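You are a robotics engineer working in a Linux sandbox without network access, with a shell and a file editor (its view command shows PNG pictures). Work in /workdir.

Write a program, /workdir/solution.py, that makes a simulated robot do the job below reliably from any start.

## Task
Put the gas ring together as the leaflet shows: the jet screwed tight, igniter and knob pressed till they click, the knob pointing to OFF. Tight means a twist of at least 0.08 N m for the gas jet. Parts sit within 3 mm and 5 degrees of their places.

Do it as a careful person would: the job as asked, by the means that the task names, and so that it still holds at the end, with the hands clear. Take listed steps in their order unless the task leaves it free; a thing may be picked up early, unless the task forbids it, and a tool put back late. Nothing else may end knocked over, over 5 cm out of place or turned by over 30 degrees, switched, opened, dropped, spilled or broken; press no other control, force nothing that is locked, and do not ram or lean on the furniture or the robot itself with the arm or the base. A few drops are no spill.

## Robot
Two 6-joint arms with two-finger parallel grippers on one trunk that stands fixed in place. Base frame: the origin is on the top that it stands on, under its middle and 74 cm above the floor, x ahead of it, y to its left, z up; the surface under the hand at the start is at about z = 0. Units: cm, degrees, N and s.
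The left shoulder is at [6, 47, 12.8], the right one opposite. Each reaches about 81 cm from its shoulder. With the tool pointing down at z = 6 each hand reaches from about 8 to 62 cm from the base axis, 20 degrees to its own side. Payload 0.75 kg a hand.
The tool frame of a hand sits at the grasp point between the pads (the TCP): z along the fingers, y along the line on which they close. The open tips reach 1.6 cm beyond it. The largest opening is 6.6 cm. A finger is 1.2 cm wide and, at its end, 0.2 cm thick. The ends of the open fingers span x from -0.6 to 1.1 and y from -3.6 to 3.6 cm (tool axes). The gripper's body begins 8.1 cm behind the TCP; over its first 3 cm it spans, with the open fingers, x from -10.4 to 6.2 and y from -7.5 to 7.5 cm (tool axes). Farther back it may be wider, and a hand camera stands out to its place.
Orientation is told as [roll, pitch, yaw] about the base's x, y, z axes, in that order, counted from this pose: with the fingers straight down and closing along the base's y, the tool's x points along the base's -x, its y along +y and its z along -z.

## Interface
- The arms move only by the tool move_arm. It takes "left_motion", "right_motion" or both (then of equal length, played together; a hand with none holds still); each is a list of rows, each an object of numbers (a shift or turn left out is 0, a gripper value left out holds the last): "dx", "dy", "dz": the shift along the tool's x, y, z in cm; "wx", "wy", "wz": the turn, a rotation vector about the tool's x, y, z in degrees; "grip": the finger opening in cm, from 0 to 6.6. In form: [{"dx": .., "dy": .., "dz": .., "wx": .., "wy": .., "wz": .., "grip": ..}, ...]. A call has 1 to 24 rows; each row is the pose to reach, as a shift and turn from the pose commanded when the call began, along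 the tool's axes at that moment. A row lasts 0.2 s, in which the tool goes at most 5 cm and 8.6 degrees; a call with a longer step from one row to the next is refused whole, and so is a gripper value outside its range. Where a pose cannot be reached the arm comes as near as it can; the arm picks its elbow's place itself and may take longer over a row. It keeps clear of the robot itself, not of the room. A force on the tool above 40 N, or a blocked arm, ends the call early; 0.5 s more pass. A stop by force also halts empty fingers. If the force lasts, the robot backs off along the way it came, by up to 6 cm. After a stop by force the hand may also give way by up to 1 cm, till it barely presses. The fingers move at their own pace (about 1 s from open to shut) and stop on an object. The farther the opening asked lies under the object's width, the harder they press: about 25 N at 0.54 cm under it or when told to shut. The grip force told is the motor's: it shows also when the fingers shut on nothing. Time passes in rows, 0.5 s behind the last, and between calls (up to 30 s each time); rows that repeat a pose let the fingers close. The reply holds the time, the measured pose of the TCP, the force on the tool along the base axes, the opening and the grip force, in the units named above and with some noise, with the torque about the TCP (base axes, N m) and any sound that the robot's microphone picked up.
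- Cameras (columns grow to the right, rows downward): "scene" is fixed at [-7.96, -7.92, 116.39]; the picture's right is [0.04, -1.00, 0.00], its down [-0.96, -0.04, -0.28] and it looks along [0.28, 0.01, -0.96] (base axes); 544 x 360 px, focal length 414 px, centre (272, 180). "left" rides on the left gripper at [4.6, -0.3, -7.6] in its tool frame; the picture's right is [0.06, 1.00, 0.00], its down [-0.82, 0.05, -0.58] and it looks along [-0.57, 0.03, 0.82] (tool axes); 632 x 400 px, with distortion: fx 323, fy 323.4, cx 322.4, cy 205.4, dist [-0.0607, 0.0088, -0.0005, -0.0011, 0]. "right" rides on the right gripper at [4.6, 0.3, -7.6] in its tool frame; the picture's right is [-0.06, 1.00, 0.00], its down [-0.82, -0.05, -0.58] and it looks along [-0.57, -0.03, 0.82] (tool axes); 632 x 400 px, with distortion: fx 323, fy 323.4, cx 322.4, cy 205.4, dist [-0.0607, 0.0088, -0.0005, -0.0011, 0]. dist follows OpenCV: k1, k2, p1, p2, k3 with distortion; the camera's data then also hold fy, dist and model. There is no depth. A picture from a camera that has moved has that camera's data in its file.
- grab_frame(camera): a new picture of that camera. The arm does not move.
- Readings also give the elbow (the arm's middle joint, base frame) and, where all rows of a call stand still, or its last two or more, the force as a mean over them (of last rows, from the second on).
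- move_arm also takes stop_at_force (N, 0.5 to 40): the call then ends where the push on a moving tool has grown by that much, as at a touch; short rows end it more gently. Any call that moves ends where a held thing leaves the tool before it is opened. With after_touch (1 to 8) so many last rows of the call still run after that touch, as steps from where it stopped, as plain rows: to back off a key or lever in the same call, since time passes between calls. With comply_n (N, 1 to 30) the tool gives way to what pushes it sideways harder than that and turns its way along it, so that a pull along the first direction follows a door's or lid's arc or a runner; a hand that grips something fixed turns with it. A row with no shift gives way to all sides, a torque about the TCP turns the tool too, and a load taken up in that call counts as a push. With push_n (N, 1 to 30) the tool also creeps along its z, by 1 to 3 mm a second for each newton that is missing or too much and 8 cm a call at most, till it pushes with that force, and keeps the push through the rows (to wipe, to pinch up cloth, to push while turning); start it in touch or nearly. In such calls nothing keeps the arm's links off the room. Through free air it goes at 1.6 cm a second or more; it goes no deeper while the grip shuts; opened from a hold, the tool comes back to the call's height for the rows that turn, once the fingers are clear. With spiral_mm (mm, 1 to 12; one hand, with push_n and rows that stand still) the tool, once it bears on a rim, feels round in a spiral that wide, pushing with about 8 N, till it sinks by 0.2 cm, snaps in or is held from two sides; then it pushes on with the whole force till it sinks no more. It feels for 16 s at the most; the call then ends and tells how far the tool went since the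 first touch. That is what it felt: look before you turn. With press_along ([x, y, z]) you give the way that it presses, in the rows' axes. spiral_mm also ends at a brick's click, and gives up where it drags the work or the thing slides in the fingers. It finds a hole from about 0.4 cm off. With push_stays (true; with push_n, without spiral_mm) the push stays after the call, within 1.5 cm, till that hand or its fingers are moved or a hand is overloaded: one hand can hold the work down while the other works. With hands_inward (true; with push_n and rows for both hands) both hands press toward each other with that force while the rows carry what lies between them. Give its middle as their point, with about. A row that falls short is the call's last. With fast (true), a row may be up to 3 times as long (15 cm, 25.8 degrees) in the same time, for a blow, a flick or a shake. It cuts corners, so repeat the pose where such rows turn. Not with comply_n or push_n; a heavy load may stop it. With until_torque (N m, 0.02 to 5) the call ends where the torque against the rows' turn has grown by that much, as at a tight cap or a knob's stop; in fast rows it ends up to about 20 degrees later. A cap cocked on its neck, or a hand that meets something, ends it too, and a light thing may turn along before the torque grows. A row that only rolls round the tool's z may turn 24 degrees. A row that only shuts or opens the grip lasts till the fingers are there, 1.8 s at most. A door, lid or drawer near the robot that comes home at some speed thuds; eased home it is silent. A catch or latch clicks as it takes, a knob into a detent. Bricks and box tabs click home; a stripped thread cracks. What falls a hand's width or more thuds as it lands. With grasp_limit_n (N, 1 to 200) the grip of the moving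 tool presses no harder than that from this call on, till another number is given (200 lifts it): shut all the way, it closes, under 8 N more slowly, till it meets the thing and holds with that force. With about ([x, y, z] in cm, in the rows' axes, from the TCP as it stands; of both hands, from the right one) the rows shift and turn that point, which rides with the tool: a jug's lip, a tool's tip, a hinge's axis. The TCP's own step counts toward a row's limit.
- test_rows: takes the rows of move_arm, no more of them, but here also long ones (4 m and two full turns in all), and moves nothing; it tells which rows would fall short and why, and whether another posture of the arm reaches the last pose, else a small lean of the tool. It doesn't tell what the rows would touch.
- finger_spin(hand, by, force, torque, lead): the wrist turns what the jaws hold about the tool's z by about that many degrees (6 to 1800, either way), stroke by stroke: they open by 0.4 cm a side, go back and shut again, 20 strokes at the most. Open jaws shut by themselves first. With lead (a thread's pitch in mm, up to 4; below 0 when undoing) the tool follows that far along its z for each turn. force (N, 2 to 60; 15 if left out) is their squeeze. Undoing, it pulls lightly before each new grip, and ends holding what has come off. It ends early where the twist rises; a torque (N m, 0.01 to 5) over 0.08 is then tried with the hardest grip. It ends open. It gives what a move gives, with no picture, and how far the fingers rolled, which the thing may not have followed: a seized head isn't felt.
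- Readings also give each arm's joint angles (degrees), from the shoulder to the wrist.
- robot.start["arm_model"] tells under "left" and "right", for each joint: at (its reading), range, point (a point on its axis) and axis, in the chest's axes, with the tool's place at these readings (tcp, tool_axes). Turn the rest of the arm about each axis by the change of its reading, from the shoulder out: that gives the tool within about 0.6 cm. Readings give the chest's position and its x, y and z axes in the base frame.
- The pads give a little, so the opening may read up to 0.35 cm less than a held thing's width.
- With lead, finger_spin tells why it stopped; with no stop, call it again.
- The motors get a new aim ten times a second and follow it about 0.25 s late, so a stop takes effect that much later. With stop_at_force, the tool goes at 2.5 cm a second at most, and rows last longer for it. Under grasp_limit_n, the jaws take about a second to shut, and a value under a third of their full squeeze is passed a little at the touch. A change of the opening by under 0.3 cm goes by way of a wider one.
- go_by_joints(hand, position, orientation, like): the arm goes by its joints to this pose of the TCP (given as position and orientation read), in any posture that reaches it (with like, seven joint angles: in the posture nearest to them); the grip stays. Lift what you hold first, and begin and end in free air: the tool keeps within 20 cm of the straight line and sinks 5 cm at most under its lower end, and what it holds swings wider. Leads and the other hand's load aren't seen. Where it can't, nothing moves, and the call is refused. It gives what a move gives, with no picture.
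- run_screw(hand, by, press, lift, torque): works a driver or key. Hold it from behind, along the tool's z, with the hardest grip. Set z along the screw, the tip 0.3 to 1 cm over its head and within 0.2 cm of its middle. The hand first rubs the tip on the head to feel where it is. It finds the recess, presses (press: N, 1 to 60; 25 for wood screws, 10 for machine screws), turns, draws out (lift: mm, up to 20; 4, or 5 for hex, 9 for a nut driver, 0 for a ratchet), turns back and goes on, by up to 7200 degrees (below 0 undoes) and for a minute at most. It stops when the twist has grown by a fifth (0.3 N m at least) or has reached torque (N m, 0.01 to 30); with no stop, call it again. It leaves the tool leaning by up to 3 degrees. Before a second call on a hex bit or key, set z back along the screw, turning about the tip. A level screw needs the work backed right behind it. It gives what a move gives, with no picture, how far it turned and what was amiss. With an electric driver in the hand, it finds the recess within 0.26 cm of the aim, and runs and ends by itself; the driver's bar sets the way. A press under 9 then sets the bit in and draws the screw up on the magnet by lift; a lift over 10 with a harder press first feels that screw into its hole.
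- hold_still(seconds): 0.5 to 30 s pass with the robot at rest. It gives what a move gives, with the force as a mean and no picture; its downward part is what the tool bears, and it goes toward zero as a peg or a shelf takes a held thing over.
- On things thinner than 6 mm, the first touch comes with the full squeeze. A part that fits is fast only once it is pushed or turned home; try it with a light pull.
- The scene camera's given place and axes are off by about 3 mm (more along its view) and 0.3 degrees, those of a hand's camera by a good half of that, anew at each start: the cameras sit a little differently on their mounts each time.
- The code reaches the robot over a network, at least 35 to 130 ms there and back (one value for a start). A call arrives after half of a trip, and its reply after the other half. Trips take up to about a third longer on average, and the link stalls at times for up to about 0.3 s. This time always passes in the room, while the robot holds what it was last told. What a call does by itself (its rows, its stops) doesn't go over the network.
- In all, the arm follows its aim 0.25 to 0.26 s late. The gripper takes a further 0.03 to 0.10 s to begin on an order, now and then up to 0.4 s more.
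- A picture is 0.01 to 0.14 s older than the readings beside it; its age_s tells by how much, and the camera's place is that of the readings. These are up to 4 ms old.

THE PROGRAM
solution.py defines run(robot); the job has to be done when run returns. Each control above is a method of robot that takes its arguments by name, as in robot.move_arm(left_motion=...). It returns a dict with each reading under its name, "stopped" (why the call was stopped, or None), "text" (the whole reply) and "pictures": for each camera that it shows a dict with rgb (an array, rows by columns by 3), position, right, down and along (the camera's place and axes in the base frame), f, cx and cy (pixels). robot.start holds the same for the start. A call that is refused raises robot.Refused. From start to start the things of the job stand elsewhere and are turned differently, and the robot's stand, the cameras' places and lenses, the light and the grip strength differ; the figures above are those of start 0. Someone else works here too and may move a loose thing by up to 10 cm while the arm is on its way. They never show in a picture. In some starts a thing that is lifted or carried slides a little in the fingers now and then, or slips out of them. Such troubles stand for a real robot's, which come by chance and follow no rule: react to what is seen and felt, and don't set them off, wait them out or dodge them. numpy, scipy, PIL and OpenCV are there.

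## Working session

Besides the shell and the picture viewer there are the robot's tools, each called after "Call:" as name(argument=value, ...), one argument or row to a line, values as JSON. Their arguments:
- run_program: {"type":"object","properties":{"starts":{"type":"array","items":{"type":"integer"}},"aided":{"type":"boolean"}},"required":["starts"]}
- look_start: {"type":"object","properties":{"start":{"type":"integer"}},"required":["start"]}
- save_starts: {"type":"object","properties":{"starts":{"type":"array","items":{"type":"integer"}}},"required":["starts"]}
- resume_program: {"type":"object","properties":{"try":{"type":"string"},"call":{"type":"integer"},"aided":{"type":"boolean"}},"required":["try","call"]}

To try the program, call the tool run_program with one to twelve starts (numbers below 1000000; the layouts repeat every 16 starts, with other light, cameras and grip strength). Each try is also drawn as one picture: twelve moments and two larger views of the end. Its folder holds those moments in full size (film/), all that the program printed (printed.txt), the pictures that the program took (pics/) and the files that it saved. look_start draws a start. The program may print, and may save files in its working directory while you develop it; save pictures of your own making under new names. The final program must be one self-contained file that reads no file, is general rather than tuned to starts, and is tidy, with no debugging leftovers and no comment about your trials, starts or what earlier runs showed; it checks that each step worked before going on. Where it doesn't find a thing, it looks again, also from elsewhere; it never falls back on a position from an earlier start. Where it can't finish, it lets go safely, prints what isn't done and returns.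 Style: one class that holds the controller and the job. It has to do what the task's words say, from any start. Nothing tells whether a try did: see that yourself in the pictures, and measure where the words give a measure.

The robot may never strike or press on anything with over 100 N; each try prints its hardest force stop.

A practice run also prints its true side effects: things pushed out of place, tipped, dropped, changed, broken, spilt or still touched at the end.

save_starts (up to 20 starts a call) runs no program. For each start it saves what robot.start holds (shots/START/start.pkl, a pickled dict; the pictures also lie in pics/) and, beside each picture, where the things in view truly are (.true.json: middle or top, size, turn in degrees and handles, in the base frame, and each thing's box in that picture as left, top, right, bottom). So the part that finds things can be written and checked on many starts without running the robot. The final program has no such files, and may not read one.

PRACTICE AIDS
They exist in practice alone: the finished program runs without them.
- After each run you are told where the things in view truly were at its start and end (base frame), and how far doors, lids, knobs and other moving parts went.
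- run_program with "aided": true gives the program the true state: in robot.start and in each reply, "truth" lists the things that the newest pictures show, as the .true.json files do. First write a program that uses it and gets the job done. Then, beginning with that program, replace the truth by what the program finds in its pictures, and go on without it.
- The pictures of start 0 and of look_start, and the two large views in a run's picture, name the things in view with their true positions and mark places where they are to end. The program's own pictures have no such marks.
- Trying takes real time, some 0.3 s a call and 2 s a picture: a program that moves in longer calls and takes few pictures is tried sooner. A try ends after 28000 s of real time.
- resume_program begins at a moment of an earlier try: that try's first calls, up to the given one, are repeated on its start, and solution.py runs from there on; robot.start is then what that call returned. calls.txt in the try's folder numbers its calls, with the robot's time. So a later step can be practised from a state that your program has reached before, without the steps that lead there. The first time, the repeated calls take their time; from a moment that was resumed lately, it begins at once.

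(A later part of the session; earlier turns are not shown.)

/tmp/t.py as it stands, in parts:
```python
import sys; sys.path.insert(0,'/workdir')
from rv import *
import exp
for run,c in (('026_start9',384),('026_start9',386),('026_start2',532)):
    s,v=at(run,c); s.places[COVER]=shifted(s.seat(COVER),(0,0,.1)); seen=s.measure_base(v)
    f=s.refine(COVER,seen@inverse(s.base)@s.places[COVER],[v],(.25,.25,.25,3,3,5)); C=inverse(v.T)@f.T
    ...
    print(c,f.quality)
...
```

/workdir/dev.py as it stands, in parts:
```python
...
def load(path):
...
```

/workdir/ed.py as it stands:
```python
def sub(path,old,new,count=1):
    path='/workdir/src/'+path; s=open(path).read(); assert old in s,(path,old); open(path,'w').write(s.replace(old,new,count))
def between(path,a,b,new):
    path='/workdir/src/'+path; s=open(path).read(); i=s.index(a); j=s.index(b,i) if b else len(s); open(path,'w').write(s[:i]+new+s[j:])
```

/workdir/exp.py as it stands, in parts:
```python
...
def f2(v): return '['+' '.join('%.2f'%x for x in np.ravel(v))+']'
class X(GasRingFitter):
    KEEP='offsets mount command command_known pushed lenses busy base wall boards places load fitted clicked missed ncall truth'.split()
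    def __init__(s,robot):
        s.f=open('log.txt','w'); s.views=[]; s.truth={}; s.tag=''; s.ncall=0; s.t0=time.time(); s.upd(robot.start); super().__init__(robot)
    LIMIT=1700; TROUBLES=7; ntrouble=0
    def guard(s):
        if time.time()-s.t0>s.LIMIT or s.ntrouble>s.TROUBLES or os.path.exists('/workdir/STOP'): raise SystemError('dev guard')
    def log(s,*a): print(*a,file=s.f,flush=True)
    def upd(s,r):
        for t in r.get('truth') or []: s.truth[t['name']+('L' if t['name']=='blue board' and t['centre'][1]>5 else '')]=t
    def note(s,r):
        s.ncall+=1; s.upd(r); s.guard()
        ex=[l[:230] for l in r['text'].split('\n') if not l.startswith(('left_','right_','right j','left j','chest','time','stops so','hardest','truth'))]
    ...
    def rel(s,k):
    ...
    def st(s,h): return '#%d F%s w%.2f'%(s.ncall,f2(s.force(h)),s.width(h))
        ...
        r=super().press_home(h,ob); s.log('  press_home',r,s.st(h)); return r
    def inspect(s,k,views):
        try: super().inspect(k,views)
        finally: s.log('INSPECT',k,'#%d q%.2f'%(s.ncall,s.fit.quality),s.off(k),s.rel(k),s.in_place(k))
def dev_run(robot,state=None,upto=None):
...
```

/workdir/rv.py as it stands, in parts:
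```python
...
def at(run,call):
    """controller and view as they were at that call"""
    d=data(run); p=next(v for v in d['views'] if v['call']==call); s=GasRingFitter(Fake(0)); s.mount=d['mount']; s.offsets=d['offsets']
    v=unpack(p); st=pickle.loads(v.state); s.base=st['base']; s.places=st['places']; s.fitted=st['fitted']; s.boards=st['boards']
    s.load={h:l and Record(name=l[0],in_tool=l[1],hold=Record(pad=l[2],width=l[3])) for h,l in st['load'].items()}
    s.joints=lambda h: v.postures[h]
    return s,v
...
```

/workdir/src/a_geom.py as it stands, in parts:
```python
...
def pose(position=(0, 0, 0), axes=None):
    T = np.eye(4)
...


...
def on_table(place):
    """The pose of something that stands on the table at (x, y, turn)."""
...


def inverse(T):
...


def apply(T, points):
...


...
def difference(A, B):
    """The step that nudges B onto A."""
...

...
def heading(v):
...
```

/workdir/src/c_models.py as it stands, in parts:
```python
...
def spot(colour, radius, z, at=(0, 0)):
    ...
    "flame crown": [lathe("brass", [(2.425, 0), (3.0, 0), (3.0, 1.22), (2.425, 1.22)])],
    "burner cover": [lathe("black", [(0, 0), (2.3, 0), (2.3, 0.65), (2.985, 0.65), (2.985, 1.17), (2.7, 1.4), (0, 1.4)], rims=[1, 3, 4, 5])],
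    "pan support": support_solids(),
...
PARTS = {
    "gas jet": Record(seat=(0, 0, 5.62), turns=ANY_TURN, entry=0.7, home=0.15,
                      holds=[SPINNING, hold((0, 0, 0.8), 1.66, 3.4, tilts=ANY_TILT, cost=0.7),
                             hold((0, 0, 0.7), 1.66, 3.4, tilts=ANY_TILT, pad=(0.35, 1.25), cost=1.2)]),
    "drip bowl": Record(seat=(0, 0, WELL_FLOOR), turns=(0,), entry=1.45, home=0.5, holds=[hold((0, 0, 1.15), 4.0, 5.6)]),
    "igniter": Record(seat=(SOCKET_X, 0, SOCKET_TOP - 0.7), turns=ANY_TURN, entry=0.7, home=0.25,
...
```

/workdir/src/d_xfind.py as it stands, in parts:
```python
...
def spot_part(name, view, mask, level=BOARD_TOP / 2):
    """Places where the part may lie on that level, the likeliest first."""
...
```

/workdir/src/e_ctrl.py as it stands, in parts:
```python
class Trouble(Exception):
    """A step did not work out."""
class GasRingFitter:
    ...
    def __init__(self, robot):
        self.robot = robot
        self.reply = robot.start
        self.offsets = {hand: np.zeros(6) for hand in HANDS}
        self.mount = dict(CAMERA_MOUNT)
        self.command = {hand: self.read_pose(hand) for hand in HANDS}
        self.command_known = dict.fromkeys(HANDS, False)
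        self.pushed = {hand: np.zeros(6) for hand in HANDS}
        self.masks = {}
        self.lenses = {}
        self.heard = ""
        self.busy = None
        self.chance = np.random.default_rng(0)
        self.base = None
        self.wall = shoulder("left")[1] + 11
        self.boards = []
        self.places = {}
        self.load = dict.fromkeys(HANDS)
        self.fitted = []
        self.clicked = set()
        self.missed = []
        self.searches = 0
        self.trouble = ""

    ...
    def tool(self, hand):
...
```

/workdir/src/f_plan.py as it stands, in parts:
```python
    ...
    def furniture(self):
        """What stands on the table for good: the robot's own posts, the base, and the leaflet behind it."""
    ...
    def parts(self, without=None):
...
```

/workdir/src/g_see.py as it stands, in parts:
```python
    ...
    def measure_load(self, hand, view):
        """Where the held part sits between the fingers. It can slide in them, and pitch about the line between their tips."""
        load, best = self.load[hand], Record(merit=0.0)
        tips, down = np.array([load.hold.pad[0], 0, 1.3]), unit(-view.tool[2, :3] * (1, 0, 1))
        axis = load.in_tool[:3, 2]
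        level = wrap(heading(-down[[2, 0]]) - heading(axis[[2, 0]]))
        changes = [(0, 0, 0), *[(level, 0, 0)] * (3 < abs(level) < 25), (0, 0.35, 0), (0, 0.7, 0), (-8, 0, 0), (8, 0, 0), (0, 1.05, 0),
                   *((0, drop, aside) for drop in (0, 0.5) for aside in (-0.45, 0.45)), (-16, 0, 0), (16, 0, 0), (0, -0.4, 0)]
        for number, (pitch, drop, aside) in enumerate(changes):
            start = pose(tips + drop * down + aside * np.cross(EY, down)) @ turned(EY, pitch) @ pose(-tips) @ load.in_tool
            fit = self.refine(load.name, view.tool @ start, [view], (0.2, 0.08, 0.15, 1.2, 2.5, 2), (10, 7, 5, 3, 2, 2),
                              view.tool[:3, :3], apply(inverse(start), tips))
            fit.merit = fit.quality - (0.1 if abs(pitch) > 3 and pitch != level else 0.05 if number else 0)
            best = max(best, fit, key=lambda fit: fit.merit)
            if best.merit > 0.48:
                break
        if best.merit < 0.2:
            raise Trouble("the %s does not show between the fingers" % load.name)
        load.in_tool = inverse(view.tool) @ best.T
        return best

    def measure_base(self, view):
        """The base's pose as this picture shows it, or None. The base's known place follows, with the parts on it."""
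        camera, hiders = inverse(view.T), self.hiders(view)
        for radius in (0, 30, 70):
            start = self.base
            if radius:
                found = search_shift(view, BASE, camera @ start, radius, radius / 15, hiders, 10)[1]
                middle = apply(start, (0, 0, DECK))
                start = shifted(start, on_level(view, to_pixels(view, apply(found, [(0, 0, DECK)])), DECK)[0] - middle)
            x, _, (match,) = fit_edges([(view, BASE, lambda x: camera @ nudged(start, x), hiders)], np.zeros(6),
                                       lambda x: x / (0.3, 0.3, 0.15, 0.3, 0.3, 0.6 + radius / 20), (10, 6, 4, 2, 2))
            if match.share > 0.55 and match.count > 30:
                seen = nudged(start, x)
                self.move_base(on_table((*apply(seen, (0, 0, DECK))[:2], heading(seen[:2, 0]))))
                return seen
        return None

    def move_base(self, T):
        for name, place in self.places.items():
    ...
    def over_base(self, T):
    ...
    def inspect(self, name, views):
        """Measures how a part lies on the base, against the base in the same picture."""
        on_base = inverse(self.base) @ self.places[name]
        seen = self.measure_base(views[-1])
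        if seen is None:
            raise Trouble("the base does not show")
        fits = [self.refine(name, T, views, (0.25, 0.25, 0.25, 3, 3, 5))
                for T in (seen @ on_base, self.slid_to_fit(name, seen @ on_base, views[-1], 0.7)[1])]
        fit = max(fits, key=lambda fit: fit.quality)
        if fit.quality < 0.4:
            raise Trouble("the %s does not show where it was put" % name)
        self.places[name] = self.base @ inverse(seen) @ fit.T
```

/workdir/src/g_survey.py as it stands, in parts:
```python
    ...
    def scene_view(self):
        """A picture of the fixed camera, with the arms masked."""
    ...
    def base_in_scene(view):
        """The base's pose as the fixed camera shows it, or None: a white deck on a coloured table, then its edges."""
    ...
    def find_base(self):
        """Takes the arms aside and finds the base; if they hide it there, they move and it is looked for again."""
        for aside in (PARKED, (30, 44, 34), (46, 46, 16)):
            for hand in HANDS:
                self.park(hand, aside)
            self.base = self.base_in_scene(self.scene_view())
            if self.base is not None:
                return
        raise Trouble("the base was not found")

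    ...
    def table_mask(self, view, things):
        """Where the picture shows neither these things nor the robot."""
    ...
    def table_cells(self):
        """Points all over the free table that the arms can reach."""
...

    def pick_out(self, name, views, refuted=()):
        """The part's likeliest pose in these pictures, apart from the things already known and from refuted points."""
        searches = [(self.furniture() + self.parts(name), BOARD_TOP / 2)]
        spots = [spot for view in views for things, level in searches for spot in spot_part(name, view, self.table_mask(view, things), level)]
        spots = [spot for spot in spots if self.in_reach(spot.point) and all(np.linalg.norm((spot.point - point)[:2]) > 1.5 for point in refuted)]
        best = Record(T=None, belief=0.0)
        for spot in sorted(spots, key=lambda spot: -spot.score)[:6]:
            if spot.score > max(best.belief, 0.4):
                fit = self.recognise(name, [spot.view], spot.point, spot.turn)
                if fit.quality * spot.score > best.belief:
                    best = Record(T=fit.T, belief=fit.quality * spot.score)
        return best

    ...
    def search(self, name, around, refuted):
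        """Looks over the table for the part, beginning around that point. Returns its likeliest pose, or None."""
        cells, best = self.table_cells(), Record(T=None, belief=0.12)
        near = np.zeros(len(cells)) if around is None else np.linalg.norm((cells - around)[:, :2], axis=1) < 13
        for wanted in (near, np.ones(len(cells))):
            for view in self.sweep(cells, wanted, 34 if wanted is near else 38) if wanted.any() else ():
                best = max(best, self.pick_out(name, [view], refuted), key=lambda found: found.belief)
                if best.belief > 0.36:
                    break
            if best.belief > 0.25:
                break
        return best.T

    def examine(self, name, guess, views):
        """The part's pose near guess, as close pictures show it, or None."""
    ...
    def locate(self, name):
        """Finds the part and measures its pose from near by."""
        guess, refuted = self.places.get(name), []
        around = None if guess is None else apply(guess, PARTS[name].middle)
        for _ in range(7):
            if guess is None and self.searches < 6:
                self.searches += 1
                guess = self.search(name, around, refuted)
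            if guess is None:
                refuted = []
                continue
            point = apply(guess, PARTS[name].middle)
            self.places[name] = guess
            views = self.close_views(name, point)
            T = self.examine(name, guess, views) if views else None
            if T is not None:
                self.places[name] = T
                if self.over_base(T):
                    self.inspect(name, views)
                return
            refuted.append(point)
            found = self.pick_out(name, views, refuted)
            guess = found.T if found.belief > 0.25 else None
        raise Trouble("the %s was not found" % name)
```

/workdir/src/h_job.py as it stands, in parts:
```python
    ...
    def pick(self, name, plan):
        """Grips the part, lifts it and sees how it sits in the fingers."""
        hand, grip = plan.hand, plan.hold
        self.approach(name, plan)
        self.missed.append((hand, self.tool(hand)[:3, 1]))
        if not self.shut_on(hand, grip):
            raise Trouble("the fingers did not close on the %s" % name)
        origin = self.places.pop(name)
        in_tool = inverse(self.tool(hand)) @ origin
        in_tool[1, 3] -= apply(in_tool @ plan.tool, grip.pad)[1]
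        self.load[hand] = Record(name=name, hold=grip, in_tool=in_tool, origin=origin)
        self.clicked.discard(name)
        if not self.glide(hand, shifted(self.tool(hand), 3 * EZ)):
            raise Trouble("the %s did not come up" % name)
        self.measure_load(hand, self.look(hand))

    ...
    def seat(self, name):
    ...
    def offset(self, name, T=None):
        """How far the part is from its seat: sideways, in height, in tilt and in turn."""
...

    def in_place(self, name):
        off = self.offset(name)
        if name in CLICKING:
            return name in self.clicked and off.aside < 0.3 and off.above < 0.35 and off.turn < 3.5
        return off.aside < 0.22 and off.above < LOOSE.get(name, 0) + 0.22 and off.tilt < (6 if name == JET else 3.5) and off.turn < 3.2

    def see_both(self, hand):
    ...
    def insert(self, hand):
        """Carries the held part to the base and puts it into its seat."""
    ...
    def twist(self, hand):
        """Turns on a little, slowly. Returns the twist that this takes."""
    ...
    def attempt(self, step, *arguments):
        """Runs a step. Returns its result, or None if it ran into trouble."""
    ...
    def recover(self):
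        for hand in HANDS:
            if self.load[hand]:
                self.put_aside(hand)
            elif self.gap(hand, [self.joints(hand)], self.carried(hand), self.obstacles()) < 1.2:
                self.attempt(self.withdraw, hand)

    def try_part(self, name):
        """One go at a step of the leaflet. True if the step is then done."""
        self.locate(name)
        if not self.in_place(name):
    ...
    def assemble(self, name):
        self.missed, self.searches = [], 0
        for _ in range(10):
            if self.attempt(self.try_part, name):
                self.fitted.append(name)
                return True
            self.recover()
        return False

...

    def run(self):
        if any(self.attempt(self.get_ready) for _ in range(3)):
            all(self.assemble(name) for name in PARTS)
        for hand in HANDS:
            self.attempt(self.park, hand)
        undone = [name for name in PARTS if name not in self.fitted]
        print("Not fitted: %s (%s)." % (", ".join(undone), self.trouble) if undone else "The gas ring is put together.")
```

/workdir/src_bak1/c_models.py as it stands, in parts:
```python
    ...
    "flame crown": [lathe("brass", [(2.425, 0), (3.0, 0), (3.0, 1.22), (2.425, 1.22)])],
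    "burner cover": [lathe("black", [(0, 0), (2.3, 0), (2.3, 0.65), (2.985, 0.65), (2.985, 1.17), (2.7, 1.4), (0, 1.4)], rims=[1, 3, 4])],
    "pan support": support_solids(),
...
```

```bash
cd /workdir; cat > /tmp/e4.py <<'EOF'
import sys; sys.path.insert(0,'/workdir')
from ed import *
sub('c_models.py','(2.7, 1.4), (0, 1.4)], rims=[1, 3, 4, 5])','(2.7, 1.4), (0, 1.4)], rims=[1, 3, 4])')
sub('g_see.py',''', (8, 0, 0), (0, 1.05, 0),''',''', (8, 0, 0),''')
sub('g_see.py','''            fit.merit = fit.quality - (0.1 if abs(pitch) > 3 and pitch != level else 0.05 if number else 0)''','''            slide = np.linalg.norm(apply(inverse(view.tool) @ fit.T, middle) - apply(load.in_tool, middle))
            fit.merit = fit.quality - 0.15 * slide - (0.1 if abs(pitch) > 3 and pitch != level else 0.03 if number else 0)''')
sub('g_see.py','''        axis = load.in_tool[:3, 2]
''','''        axis, middle = load.in_tool[:3, 2], PARTS[load.name].middle
''')
sub('h_job.py','''                self.fitted.append(name)
''','''                self.fitted.append(name)
                self.places[name] = self.levelled(name)
''')
sub('h_job.py','''    def in_place(self, name):''','''    def levelled(self, name):
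        """The pose of a part that sits in its seat, freed of the errors in height and tilt."""
        off = inverse(self.seat(name)) @ self.places[name]
        return self.seat(name) @ on_table((*apply(off, PARTS[name].middle)[:2], heading(off[:2, 0])))

    def in_place(self, name):''')
EOF
python3 /tmp/e4.py; sed -i "s/^    s.joints=lambda h: v.postures\[h\]/    s.joints=lambda h: v.postures[h]\n    for k in s.fitted:\n        if k in s.places: s.places[k]=s.levelled(k)/" rv.py; python3 t48.py; python3 /tmp/t.py | grep -v "  "; python3 t46.py bowl 026_start2 026_start9
```

```text
026_start9 320 HELD q0.78 [0.02 -0.04 0.07] t0/1
026_start9 323 HELD q0.74 [-0.06 -0.04 0.06] t0/0
026_start9 329 HELD q0.71 [-0.05 0.01 0.08] t2/2
026_start9 332 HELD q0.67 [-0.12 0.01 -0.05] t13/1
026_start9 335 HELD q0.68 [-0.12 0.01 0.08] t1/20
026_start9 343 HELD q0.73 [0.00 0.01 0.04] t0/1
026_start9 371 HELD q0.78 [-0.00 -0.02 0.03] t0/0
026_start9 376 HELD q0.64 [0.04 -0.06 0.04] t1/1
026_start9 380 HELD q0.63 [-0.05 -0.06 0.10] t0/1
026_start9 384 q0.77 [-0.05 -0.05 0.07] t1/0
026_start9 384 q0.77 [-0.05 -0.05 0.08] t0/0
026_start9 384 q0.77 [-0.05 -0.05 0.07] t1/0
026_start9 386 q0.48 [-0.04 -0.06 0.07] t0/0
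026_start9 386 q0.49 [-0.06 -0.05 0.13] t0/0
026_start9 386 q0.48 [-0.03 -0.06 0.06] t0/0
026_start9 388 q0.56 [-0.07 -0.14 0.10] t1/0
026_start9 388 q0.50 [-0.04 -0.11 0.17] t2/0
026_start9 388 q0.56 [-0.06 -0.14 0.10] t1/0
026_start9 390 q0.63 [-0.01 -0.14 0.01] t0/0
026_start9 390 q0.63 [0.02 -0.18 0.07] t0/0
026_start9 390 q0.63 [0.00 -0.16 0.04] t0/0
026_start2 497 HELD q0.84 [0.01 -0.06 0.09] t0/0
026_start2 505 HELD q0.80 [0.01 0.01 -0.01] t2/4
026_start2 513 HELD q0.74 [-0.02 0.01 0.01] t1/2
026_start2 516 HELD q0.68 [0.00 -0.14 -0.02] t10/2
026_start2 518 HELD q0.78 [0.01 -0.12 0.03] t0/10
026_start2 524 HELD q0.67 [0.04 -0.10 0.02] t1/9
026_start2 528 q0.80 [0.03 -0.08 0.03] t0/0
026_start2 528 q0.38 [0.09 0.15 0.13] t0/0
026_start2 528 q0.80 [0.03 -0.08 0.03] t0/0
026_start2 530 q0.73 [0.02 -0.03 0.06] t0/0
026_start2 530 q0.73 [0.02 -0.03 0.07] t0/0
026_start2 530 q0.73 [0.02 -0.03 0.06] t0/0
026_start2 532 q0.44 [-0.05 -0.04 0.07] t1/0
026_start2 532 q0.15 [0.22 0.25 0.13] t2/0
026_start2 532 q0.44 [-0.07 -0.05 0.10] t0/0
384 0.7686373522432866
386 0.48131297357617997
532 0.4405665158849536
136 q0.49 [-0.02 0.00 0.01 -0.01 0.18 -0.75] err[-0.68 -0.27 -0.16] T1/1 y-0 0.0s
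160 q0.52 [-0.05 0.01 -0.01 0.20 0.17 0.53] err[-0.75 -0.30 -0.11] T1/0 y-1 0.0s
162 q0.52 [-0.01 0.01 -0.00 0.18 0.07 0.19] err[-0.42 -0.21 -0.04] T0/0 y-1 0.1s
165 q0.44 [0.30 -0.02 0.05 -0.08 0.81 0.15] err[-0.50 -0.31 -0.06] T0/1 y-2 0.3s
167 q0.49 [0.13 -0.02 -0.01 -0.48 -0.64 -1.21] err[-0.65 -0.31 -0.09] T0/1 y-2 0.5s
194 q0.54 [0.04 0.01 0.01 0.26 -0.25 0.83] err[-0.61 -0.24 -0.11] T0/0 y-2 0.0s
196 q0.54 [-0.01 0.01 -0.00 -0.03 0.06 -0.58] err[-0.42 -0.16 -0.05] T0/0 y-1 0.1s
199 q0.53 [0.01 -0.01 -0.00 0.06 -0.06 0.62] err[-0.63 -0.28 -0.06] T1/1 y-2 0.0s
220 q0.51 [-0.04 0.02 -0.02 0.04 -0.13 -0.67] err[-0.64 -0.29 -0.12] T0/0 y-0 0.0s
222 q0.54 [0.00 -0.01 -0.00 -0.08 0.01 0.08] err[-0.35 -0.19 -0.10] T0/0 y-0 0.1s
225 q0.48 [-0.08 0.01 -0.34 0.06 -0.04 0.07] err[-0.68 -0.25 -0.08] T0/0 y0 0.3s
245 q0.55 [0.02 0.01 0.03 0.25 -0.16 0.82] err[-0.65 -0.24 -0.08] T0/0 y-2 0.0s
247 q0.54 [-0.01 0.01 -0.00 -0.03 0.06 -0.36] err[-0.32 -0.24 -0.10] T0/0 y-2 0.1s
250 q0.50 [0.03 -0.02 0.21 -0.70 0.10 -1.85] err[-0.60 -0.26 -0.06] T0/0 y-1 0.6s
273 q0.54 [-0.01 0.01 0.00 -0.04 -0.01 0.04] err[-0.58 -0.25 -0.08] T0/0 y-1 0.1s
275 q0.58 [-0.02 0.01 0.00 0.03 0.12 -0.03] err[-0.38 -0.22 -0.05] T0/1 y-0 0.1s
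278 q0.57 [-0.01 -0.01 -0.07 -0.14 -0.48 0.14] err[-0.64 -0.23 -0.12] T1/1 y3 0.1s
301 q0.62 [0.00 -0.01 0.01 1.35 -0.03 0.80] err[-0.68 -0.27 -0.15] T1/1 y0 0.0s
303 q0.72 [0.01 0.00 0.01 -0.26 -0.24 0.63] err[-0.32 -0.21 -0.10] T1/1 y-1 0.1s
306 q0.69 [0.00 -0.00 -0.00 0.07 -0.00 -0.25] err[-0.31 -0.22 -0.13] T0/0 y-0 0.1s
309 q0.67 [-0.02 0.01 -0.01 0.13 0.21 -0.27] err[-0.69 -0.24 -0.14] T2/2 y-0 0.1s
334 q0.49 [-0.09 0.01 -0.36 0.21 0.02 -0.57] err[-0.66 -0.29 -0.06] T1/1 y-0 0.3s
336 q0.53 [-0.01 0.00 -0.00 0.00 0.06 0.04] err[-0.38 -0.25 -0.10] T1/1 y-1 0.1s
338 q0.49 [-0.01 -0.00 0.00 -0.13 0.07 -0.40] err[-0.28 -0.15 -0.09] T0/0 y0 0.1s
346 q0.51 [-0.12 0.00 -0.04 -0.47 3.34 -2.08] err[-0.25 -0.12 -0.06] T1/1 y1 0.1s
166 q0.58 [0.05 -0.04 -0.01 -0.83 -0.22 0.02] err[-0.64 -0.47 -0.10] T0/0 y-1 0.0s
168 q0.56 [0.03 0.02 0.01 0.12 -0.33 0.02] err[-0.22 -0.41 -0.08] T1/0 y-1 0.1s
175 q0.57 [-0.07 0.02 -0.01 0.19 0.47 0.00] err[-0.25 -0.42 -0.08] T0/1 y-1 0.1s
185 q0.55 [0.02 0.00 0.00 0.27 -1.06 0.01] err[-0.20 -0.38 -0.09] T1/1 y-0 0.1s
```

```bash
cd /workdir; cat > /tmp/e5.py <<'EOF'
import sys; sys.path.insert(0,'/workdir')
from ed import *
sub('g_see.py','''        if fit.quality < 0.4:
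            raise Trouble("the %s does not show where it was put" % name)
        self.places[name] = self.base @ inverse(seen) @ fit.T
''','''        if fit.quality < (0.33 if name == COVER else 0.4):
            raise Trouble("the %s does not show where it was put" % name)
        self.places[name] = self.base @ inverse(seen) @ fit.T
        return True
''')
sub('g_survey.py','''            T = self.examine(name, guess, views) if views else None
''','''            off = self.offset(name)
            if views and max(off.aside, off.above) < 1 and self.attempt(self.inspect, name, views) and self.in_place(name):
                return
            T = self.examine(name, guess, views) if views else None
''')
sub('g_survey.py','''    def pick_out(self, name, views, refuted=()):
        """The part's likeliest pose in these pictures, apart from the things already known and from refuted points."""
        searches = [(self.furniture() + self.parts(name), BOARD_TOP / 2)]
        spots = [spot for view in views for things, level in searches for spot in spot_part(name, view, self.table_mask(view, things), level)]
''','''    def pick_out(self, name, views, refuted=()):
        """The part's likeliest pose in these pictures, apart from the things already known and from refuted points.
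        A part that has been carried is looked for on the base as well."""
        spots = [spot for view in views for spot in spot_part(name, view, self.table_mask(view, self.furniture() + self.parts(name)))]
        if name in self.handled:
            things = self.furniture()[:2] + [thing for thing in self.parts(name) if thing[0] is not PARTS[BOWL].solids]
            spots += [spot for view in views for spot in spot_part(name, view, self.table_mask(view, things), DECK - 0.6)
                      if self.over_base(pose(spot.point))]
''')
sub('e_ctrl.py','        self.clicked = set()\n','        self.handled = set()\n        self.clicked = set()\n')
sub('h_job.py','        self.clicked.discard(name)\n','        self.handled.add(name)\n        self.clicked.discard(name)\n')
sub('g_survey.py','''        cells, best = self.table_cells(), Record(T=None, belief=0.12)
''','''        cells, best = self.table_cells(), Record(T=None, belief=0.12)
        if name in self.handled:
            cells = np.vstack([cells, apply(self.base, [(x, y, DECK + 0.8) for x in range(-14, 10, 3) for y in range(-10, 11, 3)])])
''')
sub('h_job.py','''    def run(self):
        if any(self.attempt(self.get_ready) for _ in range(3)):
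            all(self.assemble(name) for name in PARTS)
''','''    def still_in_place(self, name):
        self.locate(name)
        return self.in_place(name)

    def run(self):
        if any(self.attempt(self.get_ready) for _ in range(3)) and all(self.assemble(name) for name in PARTS):
            for name in (COVER, SUPPORT):
                if not self.attempt(self.still_in_place, name):
                    self.fitted.remove(name)
                    self.assemble(name)
''')
sub('h_job.py','''                self.attempt(self.withdraw, hand)

''','''                self.attempt(self.withdraw, hand)
        if self.base_lost:
            self.attempt(self.find_base)

''')
sub('g_see.py','''                self.move_base(on_table((*apply(seen, (0, 0, DECK))[:2], heading(seen[:2, 0]))))
                return seen
        return None''','''                self.move_base(on_table((*apply(seen, (0, 0, DECK))[:2], heading(seen[:2, 0]))))
                self.base_lost = False
                return seen
        self.base_lost = True
        return None''')
sub('e_ctrl.py','        self.base = None\n','        self.base = None\n        self.base_lost = False\n')
sub('g_survey.py','''            self.base = self.base_in_scene(self.scene_view())
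            if self.base is not None:
                return
''','''            T = self.base_in_scene(self.scene_view())
            if T is not None:
                if self.base is None or np.linalg.norm(difference(T, self.base) / (1.2, 1.2, 1, 1, 1, 4)) > 1:
                    self.move_base(T)
                self.base_lost = False
                return
''')
EOF
python3 /tmp/e5.py
python3 - <<'EOF'
s=open('/workdir/exp.py').read()
s=s.replace("places load fitted clicked missed","places load fitted handled clicked missed")
s=s.replace("        try: super().inspect(k,views)","        try: return super().inspect(k,views)")
s=s.replace("    def inspect(s,k,views):","""    def twist(s,h):
        r=super().twist(h); s.log('  twist %.3f'%r,s.rel(JET)); return r
    def grip_jet(s,h):
        super().grip_jet(h); s.log('  grip_jet',f2(apply(s.tool(h),SPINNING.pad)-apply(s.seat(JET),SPINNING.point)),s.st(h),s.rel(JET))
    def inspect(s,k,views):""")
s=s.replace("LIMIT=1700","LIMIT=2000")
open('/workdir/exp.py','w').write(s)
EOF
cat > solution.py <<'EOF'
import sys; sys.path.insert(0,'/workdir')
from exp import *
def run(robot): dev_run(robot)
EOF
python3 -c "import exp"
```

```text
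(no output)
```

Call:
run_program(
  starts=[4,13],
  aided=true,
)

```text
start 4: the program ran to its end; ended at 731 s after 518 calls; force stops 0; side effects: none; picture: runs/029_start4/film.png
truly, at the start (base frame, cm): gas ring base middle [35.0, -6.0, 3.8], turned -90.0 degrees; drip bowl middle [49.2, -40.5, 1.9], turned -78.0 degrees; burner body middle [15.2, -12.4, 1.7], turned 177.0 degrees; flame crown middle [18.5, -24.0, 1.2], turned 72.0 degrees; burner cover middle [16.2, -34.9, 0.7], turned 121.0 degrees; pan support middle [44.3, 29.9, 2.9], turned 90.0 degrees; gas jet middle [17.4, 20.0, 0.9], turned 100.0 degrees; control knob middle [39.2, 15.3, 2.2], turned 59.0 degrees; blue board middle [35.9, -35.4, 0.5], turned -77.0 degrees; blue board middle [36.3, 27.2, 1.0], turned -100.0 degrees; leaflet middle [61.3, -6.1, 13.3], turned -90.0 degrees
truly, at the end (base frame, cm): gas ring base middle [35.0, -6.0, 3.8], turned -90.0 degrees; drip bowl middle [36.8, -6.1, 5.5], turned -90.0 degrees; burner cover middle [36.8, -5.9, 8.8], turned 137.0 degrees; pan support middle [36.7, -6.0, 8.4], turned 0.0 degrees; igniter middle [33.0, -6.0, 6.4], turned 15.0 degrees; control knob middle [24.2, -6.0, 7.4], turned -90.0 degrees; blue board middle [35.9, -35.4, 0.5], turned -77.0 degrees; blue board middle [36.3, 27.2, 1.0], turned -100.0 degrees
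The gas ring is put together.

start 13: the program ran to its end; ended at 992 s after 892 calls; force stops 0; side effects: ring knob is still touched; picture: runs/029_start13/film.png
truly, at the start (base frame, cm): gas ring base middle [35.0, 9.0, 3.8], turned -90.0 degrees; drip bowl middle [45.2, -24.7, 1.9], turned -160.0 degrees; burner body middle [16.4, -21.5, 1.7], turned -100.0 degrees; flame crown middle [30.9, -32.6, 1.7], turned 114.0 degrees; burner cover middle [20.8, -7.4, 0.7], turned 176.0 degrees; pan support middle [40.9, 40.0, 3.4], turned -105.0 degrees; gas jet middle [15.6, 35.2, 0.9], turned 129.0 degrees; igniter middle [38.5, 26.2, 1.7], turned 139.0 degrees; control knob middle [22.4, 38.7, 2.2], turned -28.0 degrees; blue board middle [36.8, 42.1, 1.0], turned -105.0 degrees; blue board middle [36.5, -20.5, 0.5], turned -78.0 degrees; leaflet middle [60.5, 9.0, 13.3], turned -90.0 degrees
truly, at the end (base frame, cm): gas ring base middle [35.0, 9.0, 3.8], turned -90.0 degrees; drip bowl middle [36.7, 9.0, 5.5], turned -92.0 degrees; burner body middle [36.7, 9.1, 6.3], turned -73.0 degrees; flame crown middle [36.7, 9.1, 8.1], turned 26.0 degrees; burner cover middle [36.7, 9.1, 8.8], turned -82.0 degrees; pan support middle [36.7, 9.0, 8.4], turned -180.0 degrees; igniter middle [33.0, 9.0, 6.4], turned 122.0 degrees; control knob middle [24.1, 9.1, 11.0], turned -90.0 degrees; blue board middle [36.5, -20.5, 0.5], turned -78.0 degrees; leaflet middle [60.5, 9.0, 13.3], turned -90.0 degrees; blue board middle [36.8, 42.1, 1.0], turned -105.0 degrees
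^^^^^^^^^^^^^^^^^^^^^^^^^^^^^^^^^^^^^^^^^
  File "/tmp/_all_1000.py", line 954, in play
    reply = self.note(self.robot.move_arm(**{hand + "_motion": rows}, **options))
  File "/workdir/exp.py", line 16, in note
    s.ncall+=1; s.upd(r); s.guard()
                          ~~~~~~~^^
  File "/workdir/exp.py", line 11, in guard
    if time.time()-s.t0>s.LIMIT or s.ntrouble>s.TROUBLES or os.path.exists('/workdir/STOP'): raise SystemError('dev guard')
                                                                                             ^^^^^^^^^^^^^^^^^^^^^^^^^^^^^^
SystemError: dev guard
```

```bash
cd /workdir; grep -v "^     base\|^      SEEN" runs/029_start4/log.txt | cut -c1-150 | head -120
```

```text
calib [0.24 0.54 0.00 0.00 0.00 0.86]
survey: wall-base 65.5 boards 2 missing []
    pan support [43.79 30.49 0.76] err[-0.37 0.59 0.10] T3/3 y0
    drip bowl [49.89 -40.05 1.09] err[0.68 0.45 0.01] T1/0 y0
    flame crown [18.65 -23.81 0.48] err[0.11 0.29 -0.12] T10/11
    burner cover [16.49 -34.66 0.11] err[0.26 0.29 0.10] T5/0
    burner body [15.35 -11.85 -0.03] err[0.14 0.50 -0.05] T2/0
    control knob [39.05 15.64 1.03] err[-0.16 0.33 -0.02] T0/0 y1
    gas jet [17.10 20.26 0.05] err[-0.30 0.26 -0.02] T0/0
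    igniter [15.37 12.10 -0.03] err[-0.13 0.09 -0.05] T0/0
CHECKPOINT 71 gas jet t=123 real=212
located gas jet #76 [17.16 20.20 -0.04] err[-0.22 0.20 -0.11] T1/0
approach gas jet left tilt -20 cost 3.2 pad [0.35 1.05] goal [36.94 -5.46 5.62] T0 real=254
  down q0.79 err[-0.15 0.15 0.04] T1/0 miss [0.03 -0.05 0.02 0.39 0.13 -0.05] #81 F[0.00 -0.60 1.30] w3.38
  load q0.71 s0.87 [0.09 0.00 -0.10 0.01 -0.76 -0.01] err[-0.25 0.20 0.19] T1/0 #84 F[0.70 -1.00 -2.10] w1.60
  load q0.77 s0.97 [0.05 -0.00 0.22 0.18 -0.48 -0.17] err[0.24 0.56 0.24] T1/1 #87 F[-2.60 4.20 -0.70] w1.56
  load q0.69 s0.82 [-0.03 0.00 0.04 0.09 1.05 -0.06] err[0.21 0.54 0.19] T1/1 #93 F[2.20 -5.30 -0.80] w1.56
  lined up [-0.01 -0.02 0.97 0.82 0.73 -0.02] #99 F[-1.50 2.70 -0.40] w1.56
  lowered 0.01 [-0.03 -0.04 0.01 -0.04 -0.01 0.13] #101 F[1.20 -2.60 2.00] w1.56 TRUE [0.00 0.00 0.35] y134.0 t0
  load q0.69 s0.88 [0.01 0.00 -0.00 -0.02 0.75 0.03] err[0.26 0.51 0.18] T1/0 #102 F[1.20 -2.60 2.00] w1.56
  press_home True #102 F[1.20 -2.60 2.00] w1.56
INSPECT gas jet #106 q0.71 SEEN [0.02 -0.03 0.37] y-60.0 t0.4 TRUE [0.00 0.00 0.35] y134.0 t0 True
approach gas jet right tilt 0 cost 0.0 pad [0.   1.05] goal [36.97 -5.50 5.99] T0 real=323
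  down q0.78 err[0.36 0.49 -0.05] T0/0 miss [0.06 0.00 -0.26 -0.04 0.18 0.06] #117 F[1.40 3.40 -1.30] w3.41
  grip_jet [0.22 -0.03 0.36] #119 F[1.20 0.20 -0.40] w1.57 TRUE [0.00 0.00 0.35] y136.0 t0
  grip_jet [0.24 -0.05 0.26] #125 F[-3.30 -4.60 2.00] w1.59 TRUE [0.00 0.00 0.25] y211.0 t0
  grip_jet [0.24 -0.02 -0.01] #129 F[-0.50 -1.40 1.00] w1.57 TRUE [0.00 0.00 0.15] y-75.0 t0
  grip_jet [0.27 -0.01 -0.12] #133 F[1.30 0.50 3.40] w1.57 TRUE [0.00 0.00 0.05] y3.0 t0
    #134 t=254.8 ['stopped in row 21 (right hand): the torque grew by the amount asked; the commanded pose is now the measured one']
  grip_jet [0.04 -0.08 -0.18] #139 F[0.00 0.00 -2.00] w1.56 TRUE [0.00 0.00 0.05] y130.0 t0
  twist 0.052 TRUE [0.00 0.00 0.05] y130.0 t0
    #147 t=267.0 ['stopped in row 3 (right hand): the torque grew by the amount asked; the commanded pose is now the measured one']
  grip_jet [0.11 -0.10 -0.14] #152 F[1.10 0.50 -0.10] w1.62 TRUE [0.00 0.00 0.05] y119.0 t0
  twist 0.133 TRUE [0.00 0.00 0.05] y119.0 t0
  grip_jet [0.11 -0.06 -0.01] #162 F[-1.20 -1.40 0.30] w1.61 TRUE [0.00 0.00 0.05] y119.0 t0
  twist 0.145 TRUE [0.00 0.00 0.05] y119.0 t0
INSPECT gas jet #172 q0.69 SEEN [-0.04 -0.05 -0.08] y-0.0 t2.1 TRUE [0.00 0.00 0.05] y119.0 t0 True
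CHECKPOINT 172 drip bowl t=287 real=482
located drip bowl #176 [49.76 -40.07 1.00] err[0.56 0.43 -0.08] T0/0 y0
approach drip bowl right tilt 0 cost 0.2 pad [0.35 1.05] goal [36.94 -5.55 4.57] T0 real=493
  down q0.58 err[0.57 0.49 -0.06] T1/0 y1 miss [-0.06 0.09 -0.11 0.12 0.19 0.20] #186 F[2.40 -0.10 -1.00] w5.59
  load q0.51 s0.75 [-0.02 0.01 0.01 -0.66 -0.17 -0.63] err[0.61 0.41 0.00] T1/0 y1 #189 F[0.90 0.90 -2.40] w3.94
  load q0.53 s0.79 [0.00 -0.01 0.00 -0.03 -0.00 0.34] err[0.28 0.38 -0.02] T0/0 y2 #191 F[-3.00 -4.00 -2.30] w3.94
  load q0.54 s0.78 [0.00 -0.00 -0.00 -0.05 -0.04 0.15] err[0.34 0.38 -0.12] T0/0 y2 #194 F[-1.10 -1.20 -0.20] w3.94
  lined up [0.02 -0.08 1.68 -0.20 0.45 0.24] #202 F[1.10 2.00 -1.80] w3.94
  lowered 0.84 [0.19 0.03 0.84 0.34 -0.49 -0.36] #205 F[3.60 3.90 -0.20] w3.94 TRUE [0.10 0.10 0.91] y-1.0 t1
    #206 t=340.5 ['the right tool went since the first touch: [0.1, -0.23, -0.08]']
  SPIRAL [0.04 -0.22 -0.94 1.18 -0.95 2.27] #206 F[-3.70 -0.80 4.30] w3.92 TRUE [0.10 -0.20 0.12] y2.0 t1
  load q0.47 s0.67 [0.10 -0.04 -0.16 0.84 0.60 -0.74] err[0.27 0.39 -0.07] T1/1 y1 #207 F[-3.70 -0.80 4.30] w3.92
  press_home True #207 F[-3.70 -0.80 4.30] w3.92
INSPECT drip bowl #211 q0.57 SEEN [0.06 -0.25 0.02] y-1.7 t1.4 TRUE [0.00 -0.10 0.12] y0.0 t0 False
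INSPECT drip bowl #216 q0.75 SEEN [0.01 -0.14 -0.02] y-0.9 t0.2 TRUE [0.00 -0.10 0.12] y0.0 t0 True
located drip bowl #216 [36.98 -5.68 4.55] err[0.28 0.42 -0.13] T0/0 y-0
CHECKPOINT 216 igniter t=349 real=631
located igniter #221 [15.40 12.19 0.04] err[-0.08 0.18 0.01] T1/0
approach igniter left tilt -15 cost 0.9 pad [0.35 1.05] goal [33.28 -5.59 4.66] T0 real=645
  down q0.66 err[-0.05 0.08 0.08] T0/0 miss [-0.06 -0.03 -0.11 -0.26 0.23 -0.32] #229 F[-0.20 -0.70 -1.30] w2.81
  load q0.70 s0.88 [-0.05 0.01 -0.02 0.18 -0.60 -0.12] err[-0.01 0.13 0.07] T1/0 #232 F[0.30 -0.30 -2.10] w0.83
  load q0.61 s0.71 [0.02 -0.01 -0.04 -0.05 1.05 0.03] err[0.26 0.49 0.16] T1/0 #234 F[-0.90 0.40 0.60] w0.83
  load q0.65 s0.77 [-0.01 -0.00 -0.01 -0.04 -0.75 0.03] err[0.24 0.46 0.12] T1/1 #240 F[2.30 -5.80 -0.60] w0.83
  lined up [0.16 -0.16 1.13 -0.85 -0.92 -0.13] #248 F[0.00 0.20 -1.70] w0.83
  lowered 0.58 [0.10 -0.12 0.58 -0.37 0.04 -0.16] #250 F[-2.50 5.00 3.80] w0.83 TRUE [0.09 -0.10 0.66] y107.0 t0
    #251 t=392.9 ['the left tool went since the first touch: [-0.09, 0.03, -0.6]', 'heard: snap', 'stopped in row 2 (left hand): it sank and bears aga
  SPIRAL [-0.10 0.03 -0.61 -0.83 -1.03 -0.20] #251 F[-1.30 0.60 0.10] w0.84 TRUE [-0.01 0.00 0.06] y105.0 t2
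  press_home True #251 F[-1.30 0.60 0.10] w0.84
INSPECT igniter #255 q0.80 SEEN [-0.03 0.03 0.15] y14.7 t1.4 TRUE [-0.01 0.00 0.06] y105.0 t0 True
CHECKPOINT 255 burner body t=396 real=722
located burner body #260 [15.54 -12.28 0.03] err[0.34 0.13 0.02] T1/0
approach burner body right tilt 0 cost 0.0 pad [0.35 1.05] goal [36.97 -5.54 4.57] T0 real=739
  down q0.63 err[0.32 0.32 -0.03] T0/0 miss [0.03 0.01 -0.05 0.34 0.40 -0.40] #269 F[0.20 -0.20 0.10] w6.61
  load q0.64 s0.87 [-0.02 -0.00 0.03 0.13 -0.57 0.00] err[0.30 0.30 -0.06] T1/0 #272 F[0.10 0.20 -2.90] w5.83
  load q0.63 s0.87 [0.00 -0.00 0.00 -0.23 -0.79 -0.01] err[0.36 0.46 -0.04] T1/1 #274 F[-2.80 -3.90 -2.70] w5.83
  load q0.64 s0.79 [0.03 0.00 -0.05 -0.07 1.63 -0.00] err[0.29 0.38 -0.05] T2/2 #279 F[2.00 4.40 -0.60] w5.83
  lined up [-0.05 -0.01 1.82 -0.14 0.21 0.05] #283 F[1.50 1.70 -1.90] w5.83
  lowered 0.85 [0.09 0.15 0.85 0.45 -0.71 -0.06] #286 F[2.90 3.80 1.40] w5.83 TRUE [0.10 0.00 0.84] y267.0 t1
    #287 t=457.8 ['the right tool went since the first touch: [-0.04, -0.16, -0.02]']
  SPIRAL [-0.05 -0.14 -0.78 2.18 -0.85 2.24] #287 F[-2.20 1.90 8.90] w5.81 TRUE [0.00 -0.10 0.04] y268.0 t1
  load q0.73 s0.98 [0.04 -0.00 -0.05 0.32 2.33 -0.01] err[0.33 0.42 0.02] T1/1 #288 F[-2.20 1.90 8.90] w5.81
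  press_home True #288 F[-2.20 1.90 8.90] w5.81
INSPECT burner body #292 q0.70 SEEN [-0.00 0.00 0.03] y2.3 t0.3 TRUE [0.00 0.00 0.04] y270.0 t0 True
CHECKPOINT 292 flame crown t=461 real=877
located flame crown #296 [18.95 -23.80 0.62] err[0.41 0.30 0.02] T10/11
approach flame crown right tilt -5 cost 0.2 pad [0.35 1.05] goal [36.99 -5.58 7.43] T0 real=884
  down q0.82 err[0.44 0.31 -0.07] T10/11 miss [0.05 -0.04 0.05 0.02 -0.12 0.28] #301 F[0.30 0.30 1.10] w6.57
  load q0.71 s0.85 [-0.02 0.00 -0.06 0.31 -0.38 -0.08] err[0.41 0.38 0.00] T10/11 #304 F[0.20 -0.20 -3.50] w5.85
  load q0.73 s0.86 [0.03 0.00 -0.02 -0.09 0.30 0.02] err[0.30 0.36 0.02] T0/1 #306 F[-3.40 -3.70 -2.50] w5.85
  load q0.76 s0.88 [-0.01 -0.01 -0.02 -0.18 0.26 0.05] err[0.32 0.45 -0.01] T1/0 #313 F[2.30 3.00 -1.50] w5.85
  lined up [-0.04 0.02 0.74 -0.22 0.80 -0.16] #317 F[1.00 2.60 -1.70] w5.85
  lowered 0.01 [0.03 0.06 0.01 0.17 0.04 -0.27] #319 F[2.80 4.60 1.10] w5.85 TRUE [0.00 0.00 0.06] y115.0 t0
  load q0.70 s0.82 [-0.01 0.00 0.02 -0.07 -0.33 0.02] err[0.32 0.43 -0.02] T1/0 #320 F[2.80 4.60 1.10] w5.85
  press_home True #320 F[2.80 4.60 1.10] w5.85
INSPECT flame crown #324 q0.73 SEEN [0.06 0.06 0.01] y-45.3 t0.2 TRUE [0.10 0.10 0.06] y115.0 t0 True
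CHECKPOINT 324 burner cover t=490 real=935
located burner cover #328 [16.84 -34.63 -0.04] err[0.64 0.27 -0.04] T1/0
approach burner cover right tilt 0 cost 0.8 pad [0.35 1.05] goal [37.01 -5.59 8.05] T0 real=947
  down q0.90 err[0.53 0.28 0.06] T0/0 miss [-0.00 0.00 -0.01 0.11 0.04 0.17] #339 F[2.40 1.80 -0.50] w6.61
  load q0.91 s0.98 [-0.02 -0.00 0.00 0.08 0.13 0.00] err[0.47 0.32 0.10] T0/0 #342 F[0.70 0.40 -3.60] w5.88
  load q0.60 s0.62 [0.01 -0.00 -0.01 -0.02 0.21 0.00] err[0.30 0.38 0.07] T0/0 #344 F[-3.40 -5.00 -3.10] w5.88
  load q0.60 s0.55 [0.01 0.00 -0.01 -0.12 0.40 0.00] err[0.29 0.36 0.05] T1/0 #347 F[-0.30 -1.30 -1.30] w5.88
  lined up [0.04 0.02 0.91 -0.67 0.37 -0.20] #349 F[-0.30 1.20 -0.40] w5.88
  lowered 0.14 [0.05 0.08 0.14 0.29 -0.23 0.08] #352 F[2.00 3.80 3.20] w5.88 TRUE [0.10 0.10 0.15] y227.0 t1
  load q0.52 s0.50 [0.00 -0.00 0.00 -0.10 -0.59 0.00] err[0.24 0.38 0.01] T1/1 #353 F[2.00 3.80 3.20] w5.88
  press_home True #353 F[2.00 3.80 3.20] w5.88
INSPECT burner cover #357 q0.55 SEEN [0.04 0.10 0.11] y15.1 t1.1 TRUE [0.10 0.10 0.05] y227.0 t0 True
CHECKPOINT 357 pan support t=527 real=1003
located pan support #362 [43.82 30.48 0.82] err[-0.35 0.59 0.15] T4/3 y1
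approach pan support left tilt -15 cost 1.4 pad [0.35 1.05] goal [37.02 -5.61 6.00] T0 real=1013
  down q0.76 err[-0.33 0.67 0.05] T4/3 y1 miss [-0.00 0.02 -0.10 -0.23 0.11 0.09] #370 F[-0.40 1.40 1.10] w6.17
  load q0.82 s0.90 [0.04 0.06 -0.09 -0.82 -0.59 0.06] err[-0.27 0.59 0.17] T4/4 y1 #373 F[2.40 -0.20 -7.00] w4.67
  load q0.72 s0.81 [-0.11 -0.01 0.07 1.37 -0.30 1.75] err[0.24 0.56 0.20] T2/2 y1 #375 F[-2.50 5.30 -7.50] w4.65
    #383 t=556.9 ['stopped in row 1 (left hand): the arm was blocked; the commanded pose is now the measured one']
!! TROUBLE in try_part #383 the left hand met something
    #386 t=560.7 ['stopped in row 5 (left hand): the arm was blocked; the commanded pose is now the measured one']
!! TROUBLE in set_down #386 the left arm was stopped on its way
    #388 t=570.5 ['stopped in row 5 (left hand): the arm was blocked; the commanded pose is now the measured one']
!! TROUBLE in set_down #388 the left arm was stopped on its way
  lowered 10.74 [-0.20 -0.38 10.78 -0.51 -0.46 -0.61] #404 F[1.00 -5.10 2.10] w4.63 TRUE [-1.40 2.20 0.26] y93.0 t1
INSPECT pan support #411 q0.82 SEEN [-1.44 2.02 0.12] y-87.7 t0.2 TRUE [-1.40 2.00 0.16] y92.0 t0 False
located pan support #411 [35.52 -3.50 6.12] err[0.22 0.50 -0.04] T0/0 y1
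approach pan support right tilt 0 cost 0.8 pad [0.35 1.05] goal [36.99 -5.49 6.00] T0 real=1177
```

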